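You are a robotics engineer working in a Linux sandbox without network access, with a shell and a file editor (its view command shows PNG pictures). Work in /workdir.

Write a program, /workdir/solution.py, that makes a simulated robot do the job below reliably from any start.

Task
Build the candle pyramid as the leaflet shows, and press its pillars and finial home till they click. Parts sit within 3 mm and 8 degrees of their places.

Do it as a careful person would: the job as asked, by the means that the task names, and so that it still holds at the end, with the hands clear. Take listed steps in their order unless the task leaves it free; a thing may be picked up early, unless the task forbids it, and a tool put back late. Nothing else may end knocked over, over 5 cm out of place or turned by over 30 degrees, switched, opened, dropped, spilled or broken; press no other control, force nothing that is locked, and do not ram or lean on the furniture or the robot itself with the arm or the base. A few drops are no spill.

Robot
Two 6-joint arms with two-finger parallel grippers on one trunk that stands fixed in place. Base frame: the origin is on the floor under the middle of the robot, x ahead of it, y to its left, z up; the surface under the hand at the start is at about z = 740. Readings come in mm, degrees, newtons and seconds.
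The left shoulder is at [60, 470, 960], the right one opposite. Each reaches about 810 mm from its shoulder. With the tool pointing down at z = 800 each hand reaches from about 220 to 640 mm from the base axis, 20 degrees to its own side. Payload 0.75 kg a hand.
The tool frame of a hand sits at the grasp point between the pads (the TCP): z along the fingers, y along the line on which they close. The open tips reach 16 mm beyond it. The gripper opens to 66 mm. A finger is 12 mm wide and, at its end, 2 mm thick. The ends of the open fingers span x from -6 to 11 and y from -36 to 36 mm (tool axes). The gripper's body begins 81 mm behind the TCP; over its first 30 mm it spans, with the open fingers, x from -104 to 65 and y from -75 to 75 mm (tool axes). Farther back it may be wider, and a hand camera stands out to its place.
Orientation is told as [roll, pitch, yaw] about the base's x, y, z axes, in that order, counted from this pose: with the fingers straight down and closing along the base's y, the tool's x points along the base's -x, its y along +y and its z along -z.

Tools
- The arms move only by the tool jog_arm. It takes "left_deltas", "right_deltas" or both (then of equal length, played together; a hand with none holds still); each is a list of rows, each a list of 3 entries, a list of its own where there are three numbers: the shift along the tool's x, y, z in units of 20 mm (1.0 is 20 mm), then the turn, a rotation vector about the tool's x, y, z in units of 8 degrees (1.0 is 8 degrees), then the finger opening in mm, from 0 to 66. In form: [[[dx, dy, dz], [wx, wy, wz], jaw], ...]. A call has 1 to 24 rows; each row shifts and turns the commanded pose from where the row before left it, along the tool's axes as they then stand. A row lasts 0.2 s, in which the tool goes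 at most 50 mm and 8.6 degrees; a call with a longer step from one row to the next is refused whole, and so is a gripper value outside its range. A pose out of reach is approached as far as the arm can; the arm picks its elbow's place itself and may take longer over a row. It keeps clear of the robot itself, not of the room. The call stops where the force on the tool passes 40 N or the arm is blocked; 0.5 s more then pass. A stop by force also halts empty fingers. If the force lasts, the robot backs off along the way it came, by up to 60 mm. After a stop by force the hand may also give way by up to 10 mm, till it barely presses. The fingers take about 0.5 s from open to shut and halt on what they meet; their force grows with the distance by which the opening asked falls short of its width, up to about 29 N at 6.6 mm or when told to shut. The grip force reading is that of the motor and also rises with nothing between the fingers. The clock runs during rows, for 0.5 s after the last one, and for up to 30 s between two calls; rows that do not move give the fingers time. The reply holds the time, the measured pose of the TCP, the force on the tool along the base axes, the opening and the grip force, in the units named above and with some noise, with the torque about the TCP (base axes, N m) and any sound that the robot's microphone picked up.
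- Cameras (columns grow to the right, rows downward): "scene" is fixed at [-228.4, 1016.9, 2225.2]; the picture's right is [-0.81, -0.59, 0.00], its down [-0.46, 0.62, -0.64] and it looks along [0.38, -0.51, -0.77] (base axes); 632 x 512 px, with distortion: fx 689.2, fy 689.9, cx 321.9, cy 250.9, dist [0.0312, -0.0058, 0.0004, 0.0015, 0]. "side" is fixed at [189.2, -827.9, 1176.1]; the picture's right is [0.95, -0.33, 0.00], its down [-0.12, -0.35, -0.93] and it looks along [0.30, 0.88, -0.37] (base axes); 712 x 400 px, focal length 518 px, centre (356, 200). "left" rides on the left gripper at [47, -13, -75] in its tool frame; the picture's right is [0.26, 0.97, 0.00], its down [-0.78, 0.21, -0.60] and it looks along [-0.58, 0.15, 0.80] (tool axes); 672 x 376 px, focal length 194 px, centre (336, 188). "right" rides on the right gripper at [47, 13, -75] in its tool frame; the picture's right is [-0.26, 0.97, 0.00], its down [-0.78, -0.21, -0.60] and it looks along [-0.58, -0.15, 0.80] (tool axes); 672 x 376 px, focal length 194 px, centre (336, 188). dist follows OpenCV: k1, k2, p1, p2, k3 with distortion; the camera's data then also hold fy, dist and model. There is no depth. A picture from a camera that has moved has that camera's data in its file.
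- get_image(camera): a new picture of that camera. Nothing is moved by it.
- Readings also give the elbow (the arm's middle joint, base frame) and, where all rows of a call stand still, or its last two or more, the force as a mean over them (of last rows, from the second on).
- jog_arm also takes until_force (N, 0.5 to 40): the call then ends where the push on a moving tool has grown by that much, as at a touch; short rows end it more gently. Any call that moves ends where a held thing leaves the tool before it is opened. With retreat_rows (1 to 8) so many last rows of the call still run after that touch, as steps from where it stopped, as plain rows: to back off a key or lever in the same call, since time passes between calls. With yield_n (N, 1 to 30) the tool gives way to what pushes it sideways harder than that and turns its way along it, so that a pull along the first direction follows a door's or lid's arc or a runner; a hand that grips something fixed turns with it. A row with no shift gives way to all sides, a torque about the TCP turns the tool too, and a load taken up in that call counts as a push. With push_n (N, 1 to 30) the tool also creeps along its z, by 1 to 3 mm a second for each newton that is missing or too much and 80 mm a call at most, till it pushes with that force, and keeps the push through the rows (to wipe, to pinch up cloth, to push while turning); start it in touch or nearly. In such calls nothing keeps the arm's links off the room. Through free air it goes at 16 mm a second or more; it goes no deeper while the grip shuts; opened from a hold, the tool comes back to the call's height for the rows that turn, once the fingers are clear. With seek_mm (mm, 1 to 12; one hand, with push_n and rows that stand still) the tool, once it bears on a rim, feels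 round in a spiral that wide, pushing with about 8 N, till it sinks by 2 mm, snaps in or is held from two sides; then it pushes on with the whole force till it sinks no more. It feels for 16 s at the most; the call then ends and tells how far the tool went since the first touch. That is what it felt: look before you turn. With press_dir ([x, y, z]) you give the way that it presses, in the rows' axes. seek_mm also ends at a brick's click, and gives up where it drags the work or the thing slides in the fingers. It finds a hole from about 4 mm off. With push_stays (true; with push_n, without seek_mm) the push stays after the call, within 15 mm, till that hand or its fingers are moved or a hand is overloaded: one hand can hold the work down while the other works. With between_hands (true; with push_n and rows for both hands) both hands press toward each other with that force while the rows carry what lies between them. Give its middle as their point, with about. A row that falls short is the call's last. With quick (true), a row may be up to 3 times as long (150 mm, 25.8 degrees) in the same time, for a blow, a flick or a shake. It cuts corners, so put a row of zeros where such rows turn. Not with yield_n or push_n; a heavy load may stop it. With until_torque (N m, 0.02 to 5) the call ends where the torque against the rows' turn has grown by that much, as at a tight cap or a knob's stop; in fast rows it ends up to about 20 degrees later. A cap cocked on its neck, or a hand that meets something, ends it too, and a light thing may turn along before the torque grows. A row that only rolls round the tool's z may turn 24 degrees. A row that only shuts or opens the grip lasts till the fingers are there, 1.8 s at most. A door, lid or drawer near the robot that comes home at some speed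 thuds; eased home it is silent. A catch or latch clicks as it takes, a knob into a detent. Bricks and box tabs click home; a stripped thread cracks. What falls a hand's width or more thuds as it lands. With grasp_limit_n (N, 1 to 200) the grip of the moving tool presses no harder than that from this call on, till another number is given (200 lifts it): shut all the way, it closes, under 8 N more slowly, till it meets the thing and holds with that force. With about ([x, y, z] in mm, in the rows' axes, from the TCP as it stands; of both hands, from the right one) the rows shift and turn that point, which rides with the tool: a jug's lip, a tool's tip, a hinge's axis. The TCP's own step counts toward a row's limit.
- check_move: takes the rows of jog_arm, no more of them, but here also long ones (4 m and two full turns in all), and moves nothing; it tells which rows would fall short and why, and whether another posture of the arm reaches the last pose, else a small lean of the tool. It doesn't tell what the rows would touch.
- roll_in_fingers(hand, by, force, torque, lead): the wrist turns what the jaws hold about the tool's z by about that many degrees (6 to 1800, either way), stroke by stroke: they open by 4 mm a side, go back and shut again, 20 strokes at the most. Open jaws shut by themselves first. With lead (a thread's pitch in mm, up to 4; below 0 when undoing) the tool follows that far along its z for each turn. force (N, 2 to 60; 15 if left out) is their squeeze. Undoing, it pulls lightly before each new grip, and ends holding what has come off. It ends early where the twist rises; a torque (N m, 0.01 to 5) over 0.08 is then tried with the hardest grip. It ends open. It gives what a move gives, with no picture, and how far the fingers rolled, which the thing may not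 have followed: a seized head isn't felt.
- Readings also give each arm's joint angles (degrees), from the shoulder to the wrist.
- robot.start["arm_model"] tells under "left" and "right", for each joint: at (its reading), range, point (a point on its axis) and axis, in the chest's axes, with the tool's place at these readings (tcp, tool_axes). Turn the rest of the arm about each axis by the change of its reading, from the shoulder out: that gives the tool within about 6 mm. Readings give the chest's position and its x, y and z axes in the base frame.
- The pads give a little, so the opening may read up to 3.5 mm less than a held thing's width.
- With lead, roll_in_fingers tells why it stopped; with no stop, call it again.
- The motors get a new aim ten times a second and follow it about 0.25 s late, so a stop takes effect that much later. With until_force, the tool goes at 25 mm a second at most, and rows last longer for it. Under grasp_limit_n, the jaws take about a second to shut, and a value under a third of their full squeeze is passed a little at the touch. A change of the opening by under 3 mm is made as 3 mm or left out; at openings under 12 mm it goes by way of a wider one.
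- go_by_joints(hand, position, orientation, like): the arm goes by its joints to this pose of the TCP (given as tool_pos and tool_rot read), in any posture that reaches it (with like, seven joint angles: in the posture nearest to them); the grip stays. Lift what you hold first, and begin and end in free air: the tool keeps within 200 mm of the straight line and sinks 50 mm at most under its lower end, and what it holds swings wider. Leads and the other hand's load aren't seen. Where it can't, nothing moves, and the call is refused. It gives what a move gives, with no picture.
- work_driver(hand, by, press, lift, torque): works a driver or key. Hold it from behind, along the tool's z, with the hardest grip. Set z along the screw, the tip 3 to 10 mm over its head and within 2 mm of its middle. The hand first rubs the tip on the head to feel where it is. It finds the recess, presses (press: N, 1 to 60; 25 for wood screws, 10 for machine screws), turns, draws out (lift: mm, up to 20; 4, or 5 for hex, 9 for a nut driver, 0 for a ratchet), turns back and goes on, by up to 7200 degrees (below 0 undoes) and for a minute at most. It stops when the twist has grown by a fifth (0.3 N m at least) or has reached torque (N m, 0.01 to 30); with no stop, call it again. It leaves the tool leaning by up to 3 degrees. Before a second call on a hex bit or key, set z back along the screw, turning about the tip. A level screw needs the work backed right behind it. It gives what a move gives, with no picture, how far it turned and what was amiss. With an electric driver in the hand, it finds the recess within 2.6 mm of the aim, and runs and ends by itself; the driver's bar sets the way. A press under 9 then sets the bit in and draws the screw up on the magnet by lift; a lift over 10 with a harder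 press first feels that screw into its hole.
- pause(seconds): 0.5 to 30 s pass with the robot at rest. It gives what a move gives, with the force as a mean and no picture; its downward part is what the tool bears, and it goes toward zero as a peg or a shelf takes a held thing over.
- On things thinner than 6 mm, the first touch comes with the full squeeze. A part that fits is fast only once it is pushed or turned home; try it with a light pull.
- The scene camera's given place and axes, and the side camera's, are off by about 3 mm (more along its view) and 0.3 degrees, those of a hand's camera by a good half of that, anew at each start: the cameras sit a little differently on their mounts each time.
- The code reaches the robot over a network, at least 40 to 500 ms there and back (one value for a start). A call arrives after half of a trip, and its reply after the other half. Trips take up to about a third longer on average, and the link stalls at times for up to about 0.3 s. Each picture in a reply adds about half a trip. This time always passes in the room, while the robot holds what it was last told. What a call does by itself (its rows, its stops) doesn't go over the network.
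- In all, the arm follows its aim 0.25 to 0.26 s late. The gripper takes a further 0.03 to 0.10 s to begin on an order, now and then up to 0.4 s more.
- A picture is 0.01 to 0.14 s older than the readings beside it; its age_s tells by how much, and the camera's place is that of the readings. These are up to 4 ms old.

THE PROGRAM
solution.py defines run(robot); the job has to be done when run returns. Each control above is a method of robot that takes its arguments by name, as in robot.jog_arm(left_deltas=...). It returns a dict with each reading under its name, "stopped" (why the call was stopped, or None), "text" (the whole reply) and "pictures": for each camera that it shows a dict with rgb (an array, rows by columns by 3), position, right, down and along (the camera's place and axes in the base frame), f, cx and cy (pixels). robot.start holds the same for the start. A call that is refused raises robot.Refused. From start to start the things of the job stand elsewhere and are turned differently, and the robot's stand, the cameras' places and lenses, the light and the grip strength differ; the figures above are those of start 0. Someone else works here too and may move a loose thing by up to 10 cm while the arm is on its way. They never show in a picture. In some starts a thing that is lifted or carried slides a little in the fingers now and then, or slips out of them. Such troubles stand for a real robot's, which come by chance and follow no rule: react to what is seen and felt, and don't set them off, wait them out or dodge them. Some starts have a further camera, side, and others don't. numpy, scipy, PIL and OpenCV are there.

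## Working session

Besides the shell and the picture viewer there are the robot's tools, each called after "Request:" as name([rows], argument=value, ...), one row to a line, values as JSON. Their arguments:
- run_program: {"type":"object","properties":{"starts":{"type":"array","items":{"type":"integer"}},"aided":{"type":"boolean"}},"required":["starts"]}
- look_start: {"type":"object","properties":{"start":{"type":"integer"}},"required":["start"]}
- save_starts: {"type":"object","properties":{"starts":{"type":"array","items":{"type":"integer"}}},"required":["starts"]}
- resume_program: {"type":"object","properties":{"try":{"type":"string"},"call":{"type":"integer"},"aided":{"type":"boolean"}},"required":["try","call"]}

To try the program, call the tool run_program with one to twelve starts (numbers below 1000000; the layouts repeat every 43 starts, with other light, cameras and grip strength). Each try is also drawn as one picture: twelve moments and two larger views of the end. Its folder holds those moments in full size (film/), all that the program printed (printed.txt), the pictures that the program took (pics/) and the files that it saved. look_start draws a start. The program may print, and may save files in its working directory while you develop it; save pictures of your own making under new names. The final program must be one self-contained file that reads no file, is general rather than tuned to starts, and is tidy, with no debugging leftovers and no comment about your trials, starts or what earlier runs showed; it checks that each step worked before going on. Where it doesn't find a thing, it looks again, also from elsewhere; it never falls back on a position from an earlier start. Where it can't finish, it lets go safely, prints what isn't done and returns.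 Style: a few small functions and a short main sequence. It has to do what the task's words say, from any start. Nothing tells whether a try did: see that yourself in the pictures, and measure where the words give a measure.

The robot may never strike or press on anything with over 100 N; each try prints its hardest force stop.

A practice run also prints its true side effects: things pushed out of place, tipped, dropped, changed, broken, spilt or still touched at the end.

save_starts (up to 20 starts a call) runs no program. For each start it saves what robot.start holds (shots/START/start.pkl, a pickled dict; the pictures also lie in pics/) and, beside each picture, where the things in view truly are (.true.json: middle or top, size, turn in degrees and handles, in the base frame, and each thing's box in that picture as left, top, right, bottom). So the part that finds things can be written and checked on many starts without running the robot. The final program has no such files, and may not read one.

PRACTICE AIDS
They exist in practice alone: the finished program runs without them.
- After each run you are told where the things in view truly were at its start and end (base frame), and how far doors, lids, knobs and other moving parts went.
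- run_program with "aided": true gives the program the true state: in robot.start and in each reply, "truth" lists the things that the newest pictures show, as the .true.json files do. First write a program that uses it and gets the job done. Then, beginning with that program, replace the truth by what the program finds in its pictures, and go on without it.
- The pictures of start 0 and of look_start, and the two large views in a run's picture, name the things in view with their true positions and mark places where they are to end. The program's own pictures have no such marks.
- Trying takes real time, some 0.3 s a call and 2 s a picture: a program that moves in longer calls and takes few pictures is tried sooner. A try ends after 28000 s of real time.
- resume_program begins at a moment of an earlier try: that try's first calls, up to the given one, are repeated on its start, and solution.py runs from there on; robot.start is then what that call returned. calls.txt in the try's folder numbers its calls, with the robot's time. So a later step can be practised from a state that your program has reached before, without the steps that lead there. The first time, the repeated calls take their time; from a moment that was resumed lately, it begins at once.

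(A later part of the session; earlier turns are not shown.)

```bash
cd /workdir; W=150 /tmp/lg 015 271 395 577 "doubted\|near\|close\|width\|  at\| at \|astray\|moved? [vrlbfc]" | head -150
```

```text
395 held (395, 0.67) [-0.04 0.01 0.07 -0.04 -0.02 -0.02] 51.9 (0, 0.0)
397 held (395, 0.65) [-0.02 0.01 0.05 -0.03 -0.01 -0.01] 51.9 (0, 0.0)
406 left (315, 0.71) True
406 SITS hub [-0.57 -0.38 0.58 0.2]
406 STEP vane 1
406 PLAN vane left 2.68 [11. -0. 11.] [-0.37 0. -0.93] [-9. 52. 65. 27. 67. -103.]
414 held (212, 0.44) [-0.67 0.64 -0.21 1.11 -0.58 0.4] 3.9 None
414 carry 3 [-50. 24. 83. -4. 51. 19.]
416 moved? vane 206.0 0.37 -> 0.36 [-3.6 0.61 2.24 -3.14 -6.73 2.47]
416 held (210, 0.36) [0.11 0.05 0.4 0.13 -0.76 0.01] 3.8 (135, 0.67)
418 moved? vane 207.0 0.38 -> 0.36 [-2.99 1.13 2.23 -4.82 -6.2 2.41]
418 held (209, 0.38) [-0.02 0.03 0.19 -0.01 -0.3 0.02] 3.8 (119, 0.62)
420 moved? vane 211.0 0.37 -> 0.38 [-2.1 0.04 1.61 0.28 -2.51 0.83]
420 held (212, 0.36) [0.07 -0.01 -0.06 -0.03 -0.04 -0.06] 3.8 (114, 0.60)
426 left (186, 0.47) True
426 SITS vane [-0.8 0.41 0.51 2.61]
426 STEP vane 2
426 PLAN vane left 2.83 [11. -0. 11.] [-0.37 0. -0.93] [-10. 36. 97. 31. 53. -112.]
434 held (210, 0.55) [-0.22 0.12 -0.98 1.87 0.62 -0.52] 3.9 None
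434 carry 3 [-62. 31. 72. 23. 66. -62.]
436 held (208, 0.49) [-0.07 -0.06 -0.3 0.5 0.19 -0.24] 3.9 (108, 0.61)
438 held (208, 0.48) [0.04 -0.06 -0.27 0.22 0.15 -0.15] 3.9 (90, 0.63)
440 held (211, 0.48) [0.06 -0.04 -0.17 0.08 0.11 -0.11] 3.9 (93, 0.61)
440 moved? hub 109.0 0.51 -> 0.54 [0.05 -0.05 0.03 0.15 0.57 59.04]
447 left (186, 0.64) True
447 SITS vane [-0.16 -0.05 0.71 0.67]
447 STEP vane 3
447 PLAN vane left 2.95 [11. -0. 11.] [-0.37 0. -0.93] [-10. 43. 83. 29. 59. -108.]
455 held (216, 0.46) [-0.65 1.54 -0.48 2.56 -0.08 1.66] 4.3 None
455 carry 2 [-42. 39. 58. -20. 78. 86.]
458 held (223, 0.47) [0.26 -0.01 0.05 0.34 -0.14 -0.24] 4.3 (82, 0.58)
458 moved? hub 388.0 0.4 -> 0.4 [0.05 -0.1 0.11 -0.25 0.1 0.22]
460 held (222, 0.50) [0.01 0. 0.03 0.11 -0.15 -0.08] 4.3 (86, 0.60)
460 moved? hub 396.0 0.37 -> 0.38 [0.19 -0.07 0.15 -0.26 -0.04 0.32]
462 held (220, 0.52) [0.09 -0.03 -0.18 0.13 0.07 -0.09] 4.3 (89, 0.57)
462 moved? hub 386.0 0.36 -> 0.36 [0.14 -0.05 0.18 -0.35 0.04 0.29]
469 left (183, 0.50) True
469 SITS vane [-0.45 -0.13 0.33 1.72]
469 STEP vane 4
469 PLAN vane left 5.65 [7. -0. 11.] [0.21 0. -0.98] [6. 29. 108. -13. 47. 114.]
478 held (55, 0.54) [0.98 -0.25 0.51 0.75 0.42 0.18] 3.8 None
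478 carry 0 [-52. 43. 49. -1. 75. 15.]
480 held (56, 0.53) [0.06 -0.21 0.03 0.04 -0.07 0.31] 3.8 (253, 0.62)
482 held (57, 0.51) [-0.02 -0.16 0.09 0.14 -0.04 0.14] 3.8 (267, 0.63)
484 held (56, 0.47) [0. -0.04 0.02 0.27 -0.01 -0.03] 3.8 (263, 0.59)
485 BLOCKED vane (0, 0) 1.6
487 held (55, 0.51) [-0.09 -0.07 0.1 0.07 -0.07 0.06] 3.8 (270, 0.62)
489 held (55, 0.48) [-0.02 0.02 0.14 0.13 0.06 -0.08] 3.8 (273, 0.60)
493 BLOCKED vane (0, 0) 1.7
495 held (57, 0.48) [-0.02 0. 0. 0.02 -0.03 0.] 3.8 (270, 0.62)
497 held (57, 0.52) [-0. -0.01 0.06 0.05 0.03 0.01] 3.8 (272, 0.60)
498 BLOCKED vane (1, 0) 1.6
500 held (52, 0.55) [-0.04 0.01 0.06 -0.03 -0.01 -0.] 3.8 (268, 0.60)
502 held (56, 0.51) [0.02 -0.05 0.09 0.05 0.08 0.06] 3.8 (263, 0.60)
508 left (128, 0.55) True
508 SITS vane [-0.16 -0.05 0.46 0.99]
508 STEP vane 5
508 PLAN vane left 6.32 [11. -0. 11.] [0.21 0. -0.98] [8. 23. 119. -15. 41. 117.]
517 held (70, 0.57) [1.05 -0.15 0.51 0.67 1.24 -0.04] 3.8 None
517 carry 0 [-54. 44. 46. 12. 80. -47.]
519 held (71, 0.60) [0.17 0.02 0.3 -0.22 0.06 0.03] 3.8 (238, 0.61)
521 held (74, 0.52) [0.08 0.12 0.72 0.11 0.31 -0.19] 3.8 (256, 0.53)
523 held (71, 0.44) [0.03 -0.03 0.13 0.02 -0.12 0.03] 3.8 (264, 0.48)
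524 BLOCKED vane (0, 0) 1.1
526 held (69, 0.54) [0.01 -0.06 0.41 0.11 0.16 0.06] 3.8 (257, 0.53)
528 held (69, 0.43) [0.01 0.06 0.13 -0.11 0.01 -0.06] 3.8 (263, 0.52)
530 BLOCKED vane (0, 0) -4.1
532 held (69, 0.54) [0.02 0.03 0.12 0.01 0.03 -0.06] 3.8 (259, 0.53)
534 held (69, 0.48) [-0.01 0.04 0.09 -0.09 0. -0.01] 3.8 (259, 0.53)
537 BLOCKED vane (1, 0) 1.3
539 held (72, 0.53) [0.01 0.16 0.11 -0.02 0.06 -0.23] 3.8 (250, 0.54)
541 held (73, 0.45) [0. 0.06 0.11 -0.04 0.05 -0.05] 3.8 (250, 0.54)
548 left (143, 0.45) True
548 SITS vane [-0.22 0.22 0.51 1.83]
548 STEP vane 6
548 PLAN vane left 8.87 [11. -0. 11.] [0.21 0. -0.98] [2. 66. 34. -10. 82. 101.]
548 rotor -30 2.8432910552718313
559 STEP vane 6
559 PLAN vane left 4.55 [11. -0. 11.] [-0.31 0. -0.95] [-8. 64. 39. 21. 78. -95.]
567 held (210, 0.57) [0.1 0.55 0.11 2.16 -1.09 0.43] 3.8 None
567 carry 0 [-61. 48. 39. 18. 93. -89.]
569 held (209, 0.44) [0.05 -0.12 -0.32 0.22 0.18 -0.21] 3.8 (54, 0.44)
569 moved? hub 358.0 0.46 -> 0.58 YES [-0.01 0.11 0.04 1.57 -0.64 -59.71]
571 moved? vane 225.0 0.41 -> 0.41 [3.3 -0.2 -2.37 1.64 3.02 -1.28]
571 held (210, 0.41) [0.39 -0.01 -0.18 -0.19 0.02 -0.03] 3.8 (64, 0.40)
571 moved? base 954.0 0.28 -> 0.28 [0.23 0.01 0. -0. -0. -0.38]
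571 moved? hub 454.0 0.07 -> 0.54 YES [-0.03 -0.05 0.13 -1.38 0.64 42.05]
573 held (210, 0.49) [0.18 -0.12 -0.69 0.44 0.65 -0.28] 3.8 (67, 0.20)
573 moved? base 1125.0 0.37 -> 0.4 [-0.29 -0.36 0. 0.01 -0. -0.59]
573 moved? hub 367.0 0.1 -> 0.42 YES [-0.67 -0.73 0.11 -0.72 -0.3 57.08]
573 moved? hub 409.0 0.42 -> 0.42 [-0.95 -0.04 0.52 0.41 -0.16 0.41]
573 TROUBLE vane 6 out of reach
574 STEP vane 6
574 TROUBLE vane 6 there is no place to put it down
575 STEP vane 6
575 TROUBLE vane 6 there is no place to put it down
576 STEP vane 6
576 TROUBLE vane 6 there is no place to put it down
577 STEP vane 6
577 TROUBLE vane 6 there is no place to put it down
577 STEP vane 6
577 TROUBLE vane 6 there is no place to put it down
577 STEP vane 6
577 TROUBLE vane 6 there is no place to put it down
577 STEP vane 6
577 GIVING UP vane 6
```

```bash
cd /workdir; grep -H "moved? \(hub\|turntable\).*YES" runs/015*/out.txt | sed 's/runs.015_start//;s/.out.txt:\[\([0-9]*\) [0-9]* [0-9]*\]/ \1/;s/  */ /g' | cut -c1-100 | head -90; W=150 /tmp/lg 015 266 430 446 "near\|close\|width\|astray\|moved? [vrlbfc]"; W=150 /tmp/lg 015 289 565 582 "near\|close\|width\|astray\|moved? [vrlbfc]" | head -30
```

```text
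266 356 moved? hub 346.0 0.49 -> 0.74 YES [ 0.26 -0.3 0.12 -0.35 -0.26 -5.64]
266 435 moved? hub 126.0 0.42 -> 0.56 YES [ 0.09 0.04 0.02 0.12 -1.64 -59.76]
266 439 moved? hub 293.0 0.27 -> 0.59 YES [ -0.1 0.07 -0.06 0.61 0.47 -10.83]
266 441 moved? hub 283.0 0.2 -> 0.57 YES [ -0.03 -0.02 -0. -0.26 -0.29 -19.68]
266 445 moved? hub 129.0 0.24 -> 0.6 YES [ 0.04 -0.04 0.04 -2.52 -0.76 -76.83]
269 404 moved? hub 363.0 0.1 -> 0.56 YES [ 1.92 -0. 5.32 -0.52 -1.31 -0.48]
269 409 moved? hub 372.0 0.39 -> 0.57 YES [-0.21 0.09 1.43 -0.46 -2.44 -0.07]
271 569 moved? hub 358.0 0.46 -> 0.58 YES [ -0.01 0.11 0.04 1.57 -0.64 -59.71]
271 571 moved? hub 454.0 0.07 -> 0.54 YES [-0.03 -0.05 0.13 -1.38 0.64 42.05]
271 573 moved? hub 367.0 0.1 -> 0.42 YES [-0.67 -0.73 0.11 -0.72 -0.3 57.08]
276 51 moved? turntable 458.0 0.29 -> 0.51 YES [ 0.81 -0.18 2.94 2.55 -0.6 6.28]
278 44 moved? turntable 494.0 0.32 -> 0.74 YES [-0.7 -2.25 -0.48 0.73 0.18 0.1 ]
278 449 moved? hub 201.0 0.34 -> 0.45 YES [ 0.15 0. 0.04 -0.61 -0.05 -59.67]
285 366 moved? hub 333.0 0.37 -> 0.76 YES [-0.44 -0.46 -0.02 -0.7 -0.19 29.05]
285 541 moved? hub 341.0 0.41 -> 0.61 YES [ 0.76 -0.02 -0.04 -0.62 0.32 0.06]
289 554 moved? hub 118.0 0.35 -> 0.47 YES [ 0.12 0.02 0.01 0.79 -1.11 -60.86]
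289 556 moved? hub 101.0 0.11 -> 0.55 YES [ 0.18 0.14 0.01 0.65 -1.88 -77.09]
289 562 moved? hub 290.0 0.11 -> 0.57 YES [ 0.2 0.04 -0.1 1.32 -0.55 -25.15]
289 564 moved? hub 280.0 0.08 -> 0.44 YES [-0.65 0.16 0.07 -0.3 -0.73 49.96]
289 573 moved? hub 153.0 0.38 -> 0.54 YES [ 0.23 -0.07 0.09 -3.8 -0.16 -60.96]
289 582 moved? hub 355.0 0.07 -> 0.45 YES [ -0.42 -2.35 2. 4.83 -0.23 -10.93]
293 450 moved? hub 89.0 0.42 -> 0.63 YES [-0.15 0.47 0.04 -0.07 0.56 -5.57]
431 held (211, 0.48) [0.11 -0.07 -0.59 0.67 0.31 -0.26] 3.8 (125, 0.68)
432 at [0. 0. 7.] [0.78 0.07 -0.1 -0.22 0.27 0.08] [0.9 -1.6 1.8]
433 held (209, 0.48) [0.05 -0.03 -0.31 0.33 0.28 -0.22] 3.8 (104, 0.64)
433 moved? hub 124.0 0.52 -> 0.58 [0.14 0.12 0.04 0.14 -1.58 -60.27]
434 at [0. 0. 3.5] [0.73 -0.32 -0. -0.2 0.03 0.03] [-1.5 5. -0.4]
435 held (213, 0.48) [0.02 -0.06 -0.41 0.41 0.41 -0.23] 3.8 (111, 0.62)
435 moved? hub 126.0 0.42 -> 0.56 YES [0.09 0.04 0.02 0.12 -1.64 -59.76]
436 at [0. 0. 3.] [-0.37 -0.11 0.48 0.19 -0.01 0.02] [2.5 -6.7 0.4]
437 at [0. 0. -4.] [0.73 -1.51 7.22 -0.4 -0.38 0.24] [-1.6 0.6 8.7]
437 BLOCKED vane (0, 0) 3.2
438 at [-1.18 0.85 9.92] [0.8 0.36 -0.16 0.17 -0.12 0.23] [1.2 0.1 -2.6]
439 doubted ('vane', 204, 0.17)
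439 moved? vane 220.0 0.38 -> 0.4 [8.64 0.7 7.45 -2.61 20.03 4.1]
439 held (210, 0.37) [0.24 0.03 -0.05 -0.08 -0.23 0.08] 3.8 (122, 0.44)
439 moved? hub 293.0 0.27 -> 0.59 YES [-0.1 0.07 -0.06 0.61 0.47 -10.83]
440 at [-1.18 0.85 6.42] [0. -0.32 -1.12 0.34 -0.25 -0.06] [3.8 -4.9 -0.4]
441 doubted ('vane', 233, 0.11) ('candle', 23, 0.23) ('spindle', 21, 0.27)
441 moved? vane 210.0 0.37 -> 0.36 [-0. 0.15 -0.57 -0.7 -1.02 0.36]
441 held (212, 0.36) [0.28 0.05 0.04 -0.25 -0.29 0.16] 3.8 (114, 0.37)
441 moved? base 702.0 0.36 -> 0.38 [-0.03 -0.08 0. -0. -0. -0.04]
441 moved? hub 283.0 0.2 -> 0.57 YES [-0.03 -0.02 -0. -0.26 -0.29 -19.68]
442 at [-1.18 0.85 5.92] [-0.46 -0.39 -0.51 0.19 0.18 0.12] [-2.1 4.4 -1.7]
443 at [-1.18 0.85 -1.08] [1.05 -2.73 4.45 -0.75 -0.2 -0.25] [-0.2 0.6 10.4]
443 BLOCKED vane (0, 0) 3.4
444 at [-0.13 0.51 10.06] [0.12 -0.06 -1.05 0.08 -0. 0.08] [0.4 -1.9 -2.5]
445 doubted ('vane', 209, 0.12) ('candle', 19, 0.22) ('candle', 21, 0.23)
445 held (212, 0.46) [0.18 0.01 -0.18 -0.11 -0.02 0.06] 3.8 (121, 0.43)
445 moved? base 724.0 0.39 -> 0.4 [0.04 0.11 0. 0. -0. 0.03]
445 moved? hub 129.0 0.24 -> 0.6 YES [0.04 -0.04 0.04 -2.52 -0.76 -76.83]
445 TROUBLE vane 3 out of reach
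446 STEP vane 3
446 TROUBLE vane 3 there is no place to put it down
565 at [0.25 1.04 5.14] [0.66 -1.37 1.88 -0.19 -0.2 -0.08] [4.7 -2.3 1.4]
566 at [0.25 1.04 4.74] [0.96 -1.39 1.9 -0.35 -0.42 -0.08] [2.2 -1.5 8.]
567 at [0.25 1.04 4.74] [0.88 -0.62 1.72 -0.43 0.03 0.38] [3.1 -0.7 9.8]
568 at [0.25 1.04 4.74] [0.79 -0.51 1.62 -0.41 -0.07 0.13] [-1.8 1.1 7.5]
569 at [0.25 1.04 -1.86] [1.92 -1.06 7.98 -0.85 -0.97 -0.1] [0.1 2. 14.2]
569 BLOCKED vane (0, 0) 6.1
570 at [-0.17 0.73 10.5] [-1.68 0.73 -2.94 0.24 0.16 0.06] [-0.9 1.7 -2.7]
571 doubted ('candle', 19, 0.2)
571 moved? vane 215.0 0.36 -> 0.45 YES [-5.97 -0.38 -0.33 3.29 -10.48 -2.89]
571 held (215, 0.45) [-1.09 -1.03 4.46 4.53 -8.61 -3.2] 3.9 (135, 0.58)
571 moved? hub 158.0 0.48 -> 0.53 [-0.03 -0. 0.13 -3.85 -0.96 -60.03]
572 at [-0.17 0.73 7.] [-2.95 -5.39 3.95 -0.53 0.09 -0.43] [-3.6 2.4 3.1]
573 doubted ('candle', 18, 0.18) ('candle', 25, 0.27)
573 held (212, 0.44) [0.23 -0.16 -0.53 0.3 0.43 -0.32] 3.9 (124, 0.55)
573 moved? hub 153.0 0.38 -> 0.54 YES [0.23 -0.07 0.09 -3.8 -0.16 -60.96]
574 at [-0.17 0.73 6.5] [-4.39 -3.02 3.16 -0.23 0.06 -0.77] [-9.1 5.6 3.7]
575 at [-0.17 0.73 6.1] [-4.04 -3.2 3.07 -0.18 0.18 -0.81] [-0.8 0.2 10.2]
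576 at [-0.17 0.73 6.1] [-3.89 -3.12 3.36 -0.14 0.1 -0.51] [3. -4.2 7.]
577 at [-0.17 0.73 6.1] [-3.58 -3.15 3.07 -0.39 -0.03 -0.98] [-8.2 4.4 10.7]
578 at [-0.17 0.73 -0.5] [-2.77 -3.39 9.13 -0.89 -0.25 -0.91] [0.2 -1. 19.]
578 BLOCKED vane (1, 0) 8.6
579 at [2.18 1.68 10.5] [-5.36 -3.37 -1.05 0.19 0.47 -0.54] [-9.2 4.1 1.4]
580 moved? vane 211.0 0.31 -> 0.32 [-0.12 0.42 0.04 -2.55 -2.4 1.34]
580 held (214, 0.31) [-0.03 0.12 0.39 -0.04 -0.27 0.18] 3.9 (115, 0.46)
581 at [2.18 1.68 7.] [-2.83 -5.32 4.96 -0.79 0.08 -0.47] [-1.3 -0.3 10.9]
582 doubted ('base', 80, 0.22) ('hub', 141, 0.17) ('vane', 250, 0.02) ('yoke', 171, 0.23)
582 moved? vane 231.0 0.32 -> 0.4 YES [5.16 -1.14 -5.91 2.8 3.27 -1.72]
582 held (231, 0.39) [3.95 -1.23 -7.95 2.78 3.38 -1.78] 3.9 (141, 0.16)
582 moved? base 869.0 0.21 -> 0.24 [-0.7 -1.14 0. 0. -0. -3.39]
582 moved? hub 374.0 0.07 -> 0.31 [-0.73 -0.03 0.06 -0.4 1.59 -4.17]
```

```bash
cd /workdir; W=400 /tmp/lg 015 259 25 42; echo; W=400 /tmp/lg 015 295 25 48; cd /tmp; OMP_NUM_THREADS=1 python3 t53.py | tail -32
```

```text
25 right board [0.53, 0.55, 0.64, 0.59, 0.67, 0.53]
25 left board [0.7, 0.63, 0.64, 0.71, 0.68, 0.6]
25 found base [593. -19. 755.] [0.01 0. 1.]
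25 stand 0.0 [-2.5 4.96 -1.44 8.69 -2.97 1.11]
25 stand 0.78 [0.03 0.03 -0.95 -0.76 1.77 0.08]
25 stand 0.79 [-0.28 -0.03 -1.32 -0.95 1.52 0.19]
25 stand 0.78 [-0.24 0.07 -1.5 -0.96 1.33 0.05]
25 stand 0.77 [-0.35 -0.1 -1.91 -1.33 1.31 0.09]
25 stand 0.77 [-0.2 0.41 -2.71 -0.59 1.12 -0.2]
25 found turntable [431. -240. 768.] [0.01 -0. 1.]
25 found hub [416. 132. 763.] [-0.01 0. 1.]
25 twin vane 0.7 0.61 -1.3
25 found vane [345. 383. 750.] [0.06 -0.97 0.23]
25 found fir [360. -367. 768.] [0. 0. 1.]
25 found toadstool [528. -456. 771.] [0.02 0.01 1.]
25 found snowman [538. -393. 774.] [0.01 -0. 1.]
25 twin finial 0.73 0.6 -0.33
25 found finial [612. 175. 758.] [1. 0.02 0.04]
25 STEP the base
27 near base (786, 0.56) [14.37 13.08 -29.18 0.31 -0.29 -0.24]
29 near base (861, 0.54) [6.78 6.59 -11.02 0.47 -0.48 -0.29]
30 close [-1.3 0.61 -0.67 0.06 -0.63 0.33]
31 width 21.6 21.4
33 held (852, 0.50) [-0.92 -0.18 1.17 0.19 -3.03 0.44] 21.6 None
33 carry 0 [58. 44. 82. -30. 38. 63.]
34 >> stopped in row 7 (right hand): the arm was blocked; the commanded pose is now the measured one stopped in row 7 (right hand): the arm was blocked; the commanded pose is now the measured one
34 TROUBLE the base stopped in row 7 (right hand): the arm was blocked; the commanded pose is now the measured one
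35 STEP the base
35 carry 0 [58. 44. 82. -30. 38. 64.]
36 astray [0.48 0.19 -0.11 0.43 0.56 -0.85]
37 doubted ('base', 836, 0.04)
37 moved? base 805.0 0.04 -> 0.29 [-4.54 0.68 3.19 5.18 -10.37 10.99]
37 moved? base 807.0 0.04 -> 0.29 [-4.5 0.8 3.18 5.26 -10.41 10.94]
37 moved? base 1236.0 0.04 -> 0.06 [9.06 2.86 -2.41 -7.22 23.22 1.93]
37 moved? base 804.0 0.04 -> 0.27 [-4.54 0.03 3.1 4.64 -10.55 10.92]
37 moved? base 0.0 0.04 -> 0.0 [12.89 0. -14.5 -0. 45. 0.]
37 moved? base 822.0 0.04 -> 0.12 [-12.47 -0.32 -2.88 2.21 -33.66 8.18]
37 moved? base 799.0 0.04 -> 0.11 [-7.21 -8.7 1.28 23.52 -6.87 5.16]
37 moved? base 888.0 0.04 -> 0.1 [-4.28 5.54 -0.18 -14.95 0.67 -3.11]
37 moved? base 805.0 0.04 -> 0.29 [-4.51 0.52 3.19 5.02 -10.53 10.93]
37 moved? base 999.0 0.04 -> 0.09 [11. 2.72 0.17 -3.53 19.31 4.91]
37 moved? base 802.0 0.04 -> 0.26 [-3.81 -0.11 2.96 4.14 -11.04 10.22]
37 moved? base 438.0 0.04 -> 0.08 [12.36 -0.69 -0.94 0.87 43.97 -0.14]
37 moved? base 853.0 0.04 -> 0.1 [-7.01 -0.14 -1.72 2.57 -32.18 5.78]
37 moved? base 828.0 0.04 -> 0.12 [-9.32 -6.06 3.49 17.55 -10.08 6.17]
37 moved? base 849.0 0.04 -> 0.1 [-4.7 5. 0.28 -14.64 -0.65 -2.17]
37 moved? base 851.0 0.04 -> 0.2 [1.46 0.29 1.76 2.27 -15.23 5.05]
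37 moved? base 881.0 0.04 -> 0.08 [16.17 -0.32 10.67 2.42 19.51 4.45]
37 moved? base 866.0 0.04 -> 0.2 [2.11 0.39 1.69 2.19 -15.51 4.54]
37 moved? base 618.0 0.04 -> 0.08 [10.5 1.03 -1.37 -1.46 39.56 2.27]
37 moved? base 853.0 0.04 -> 0.15 [0.97 -1.52 7.05 5.38 -14.36 4.65]
37 moved? base 781.0 0.04 -> 0.15 [18.49 -4.23 17.46 14.67 3.13 -0.92]
37 moved? base 776.0 0.04 -> 0.05 [4.25 3.42 6.14 -15.79 2.06 -4.04]
37 held (836, 0.04) [-0.01 -0.01 -0. 0.04 -0.01 0.02] 20.0 None
42 doubted ('base', 730, 0.07)
42 moved? base 707.0 0.07 -> 0.62 YES [6.27 1.46 -0. 0. 0. -17.81]
42 left (707, 0.61) True
42 STEP turntable 1
42 PLAN turntable right 0.65 [-0. -0. 35.] [0.32 -0.13 -0.94] [41. 27. 110. -30. 39. 87.]

25 right board [0.57, 0.52, 0.65, 0.56, 0.51, 0.46]
25 left board [0.62, 0.54, 0.6, 0.66, 0.66, 0.6]
25 found base [585. 8. 756.] [0. 0. 1.]
25 stand 0.78 [-0.14 -0.31 -1.62 -1.9 1.49 0.15]
25 stand 0.78 [-0.38 -0.51 -1.93 -3.01 1.61 0.32]
25 stand 0.77 [-0.11 -0.4 -1.5 -2.66 1.68 0.29]
25 stand 0.77 [-0.03 -0.57 -1.44 -2.86 1.44 0.41]
25 stand 0.77 [0.02 -0.3 -2.15 -2.55 0.99 0.21]
25 stand 0.0 [-6.19 6.76 7.87 -0.78 6.89 -6.08]
25 found turntable [357. -184. 759.] [0.3 0.22 0.93]
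25 found hub [382. 202. 763.] [-0. 0. 1.]
25 twin vane 0.62 0.53 -1.39
25 found vane [660. 420. 753.] [0.24 -0.97 0.05]
25 found fir [364. -360. 768.] [-0. 0.01 1.]
25 found toadstool [463. -427. 763.] [0. 0. 1.]
25 found snowman [599. -423. 766.] [0. -0.03 1.]
25 twin finial 0.59 0.47 -0.43
25 found finial [494. 151. 749.] [1. -0.01 -0.01]
25 STEP the base
27 near base (785, 0.51) [18.86 -17.37 -21.45 -0.71 -1.01 0.29]
29 near base (842, 0.47) [7.74 -8.68 -10.61 -0.4 -0.31 0.19]
31 close [-0.47 -0.8 -0.75 -0.12 0.07 0.19]
32 width 21.6 21.4
34 held (924, 0.52) [-0.32 0.07 1.09 -0.01 -2.97 0.36] 21.6 None
34 carry 0 [-61. 48. 77. 39. 43. -78.]
35 >> stopped in row 8 (left hand): the force on the tool passed its limit at 40 N (the readings are from after the stop); the commanded pose is now the measured one stopped in row 8 (left hand): the force on the tool passed its limit at 40 N (the readings are from after the stop); the commanded pose is now the measured one
35 TROUBLE the base stopped in row 8 (left hand): the force on the tool passed its limit at 40 N (the readings are from after the stop); the commanded pose is now the measured one
36 STEP the base
36 carry 0 [-61. 48. 77. 39. 43. -79.]
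37 astray [-0.62 -0.15 -0.36 0.11 1.72 0.18]
38 doubted ('base', 921, 0.04)
38 moved? base 841.0 0.04 -> 0.21 [-9.36 -0.47 4.67 4.91 -9.43 7.29]
38 moved? base 847.0 0.04 -> 0.21 [-9.37 -0.48 4.65 4.93 -9.43 7.34]
38 moved? base 1161.0 0.04 -> 0.07 [1.14 -0.79 10.79 5.62 17.39 6.26]
38 moved? base 906.0 0.04 -> 0.13 [-6.02 -0.49 3.53 1.83 -12.89 2.36]
38 moved? base 200.0 0.04 -> 0.08 [2.97 -0.13 -23.26 -0.14 48.05 -0.66]
38 moved? base 811.0 0.04 -> 0.09 [-15.13 0.61 3.46 -0.42 -31.1 7.68]
38 moved? base 1027.0 0.04 -> 0.1 [-6.14 -5.34 0.93 18.15 -0.46 4.47]
38 moved? base 748.0 0.04 -> 0.08 [-5.88 8.88 -3.41 -18.81 -7.69 6.76]
38 moved? base 864.0 0.04 -> 0.13 [-6.35 1.01 7.88 -0.55 -10.84 1.89]
38 moved? base 966.0 0.04 -> 0.09 [4.43 0.22 3.19 3.89 11.02 8.44]
38 moved? base 858.0 0.04 -> 0.2 [-1.95 0.39 2.07 4.77 -17.01 7.75]
38 moved? base 831.0 0.04 -> 0.06 [8.76 2.78 -10.02 -2.95 39.18 3.82]
38 moved? base 875.0 0.04 -> 0.12 [-3.35 0.35 3.63 3.22 -21.39 6.11]
38 moved? base 913.0 0.04 -> 0.15 [-10.03 -1.83 1.99 11.9 -7.44 13.65]
38 moved? base 810.0 0.04 -> 0.07 [-8.23 8.37 -1.77 -19.74 -16.59 1.99]
38 moved? base 965.0 0.04 -> 0.11 [3.8 0.7 7.34 2.66 -12.39 3.78]
38 moved? base 925.0 0.04 -> 0.06 [6. 0.14 17.74 4.07 9.24 5.47]
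38 moved? base 990.0 0.04 -> 0.15 [2.16 0.72 1.37 2. -21.3 2.68]
38 moved? base 173.0 0.04 -> 0.04 [14.51 0.38 0.24 0.88 41.58 0.16]
38 moved? base 946.0 0.04 -> 0.07 [-0.64 -1.17 13.48 1.97 -37.89 -0.15]
38 moved? base 845.0 0.04 -> 0.15 [1.02 -3.27 16.53 16.25 -11.15 6.62]
38 moved? base 1010.0 0.04 -> 0.06 [13.78 2.24 7.53 -13.01 9.81 -2.51]
38 held (921, 0.03) [-0.01 0. 0. -0.02 -0.01 -0.01] 20.1 None
43 doubted ('base', 820, 0.07)
43 moved? base 798.0 0.07 -> 0.23 [5.96 -0.53 0. 0. -0. -6.4]
43 left (820, 0.06) False
43 TROUBLE the base it didn't stay where it was put
45 moved? base 561.0 0.3 -> 0.68 YES [0.41 -0.25 -0. -0. -0. -19.15]
45 STEP the base
47 doubted ('base', 653, 0.01)
47 near base (653, 0.00) [3.38 -8.24 -38.68 0.63 0.65 -0.07]
47 moved? base 661.0 0.01 -> 0.02 [-7.05 -13.77 0. -0. 0. 0.02]
47 TROUBLE the base it isn't where it was
295 [581.33   4.65] yaw 84 true [573.0, 4.0] -96.0 spot [414   6]
259 [('right', array([ 320., -547.,  945.])), ('left', array([310., 553., 937.]))]
  row 1 [40. 60. 49.  4. 41. -7.] [579. -30. 738.] tilt 0 yaw -4 gap -1 turntable
  row 2 [39. 58. 49.  4. 41. -7.] [582. -30. 752.] tilt 0 yaw -4 gap 13 turntable
  row 3 [39. 57. 48.  4. 42. -7.] [585. -28. 766.] tilt 1 yaw -4 gap 22 turntable
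  row 4 [39. 56. 48.  4. 43. -7.] [585. -28. 781.] tilt 1 yaw -4 gap 22 turntable
  row 5 [39. 55. 48.  4. 44. -7.] [585. -28. 788.] tilt 1 yaw -4 gap 22 turntable
  row 1 [41. 54. 51.  2. 44. -3.] [572. -26. 784.] tilt 0 yaw -6 gap 22 turntable
  row 2 [43. 51. 56. -3. 43.  7.] [546. -22. 786.] tilt 2 yaw -10 gap 22 turntable
  row 3 [46. 48. 61. -9. 43. 18.] [520. -19. 789.] tilt 3 yaw -15 gap 22 turntable
  row 4 [ 49.  45.  66. -14.  43.  28.] [494. -18. 792.] tilt 3 yaw -20 gap 22 turntable
  row 5 [ 52.  42.  72. -19.  43.  39.] [469. -18. 797.] tilt 3 yaw -24 gap 22 turntable
  row 6 [ 55.  39.  77. -24.  42.  49.] [445. -19. 802.] tilt 2 yaw -28 gap 22 turntable
  row 7 [ 58.  35.  82. -29.  42.  60.] [422. -22. 808.] tilt 0 yaw -32 gap 22 turntable
  row 8 [ 59.  37.  84. -32.  41.  65.] [413. -28. 784.] tilt 1 yaw -33 gap 22 turntable
  row 9 [ 59.  39.  85. -34.  39.  67.] [412. -28. 764.] tilt 1 yaw -33 gap 16 hub
295 [('right', array([ 323., -558.,  947.])), ('left', array([316., 555., 942.]))]
  row 1 [-40.  63.  44.  -8.  39.  13.] [580.   5. 738.] tilt 0 yaw 84 gap -2 turntable
  row 2 [-40.  61.  44.  -8.  39.  13.] [583.   5. 753.] tilt 0 yaw 84 gap 13 turntable
  row 3 [-40.  60.  44.  -8.  41.  13.] [583.   5. 768.] tilt 0 yaw 84 gap 22 turntable
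  row 4 [-40.  59.  44.  -8.  41.  13.] [586.   2. 782.] tilt 1 yaw 84 gap 22 turntable
  row 5 [-40.  58.  44.  -8.  42.  12.] [585.   2. 789.] tilt 1 yaw 84 gap 22 turntable
  row 1 [-41.  57.  46.  -6.  42.   9.] [572.   2. 783.] tilt 1 yaw 86 gap 22 turntable
  row 2 [-44.  55.  50.   0.  43.  -3.] [547.  -1. 782.] tilt 3 yaw 91 gap 22 turntable
  row 3 [-47.  52.  55.   6.  44. -14.] [522.  -2. 782.] tilt 5 yaw 96 gap 22 turntable
  row 4 [-49.  50.  59.  12.  45. -26.] [499.  -2. 785.] tilt 6 yaw 101 gap 22 turntable
  row 5 [-52.  47.  64.  18.  45. -37.] [478.  -1. 788.] tilt 6 yaw 107 gap 22 turntable
  row 6 [-55.  45.  68.  24.  46. -48.] [457.   1. 793.] tilt 5 yaw 112 gap 22 turntable
  row 7 [-58.  42.  72.  30.  47. -60.] [438.   3. 799.] tilt 4 yaw 117 gap 22 turntable
  row 8 [-60.  39.  77.  36.  47. -71.] [421.   6. 807.] tilt 1 yaw 121 gap 22 turntable
  row 9 [-61.  41.  79.  40.  46. -77.] [413.  10. 786.] tilt 1 yaw 123 gap 22 turntable
  row 10 [-61.  43.  79.  41.  44. -79.] [412.  10. 763.] tilt 1 yaw 123 gap 22 turntable
```

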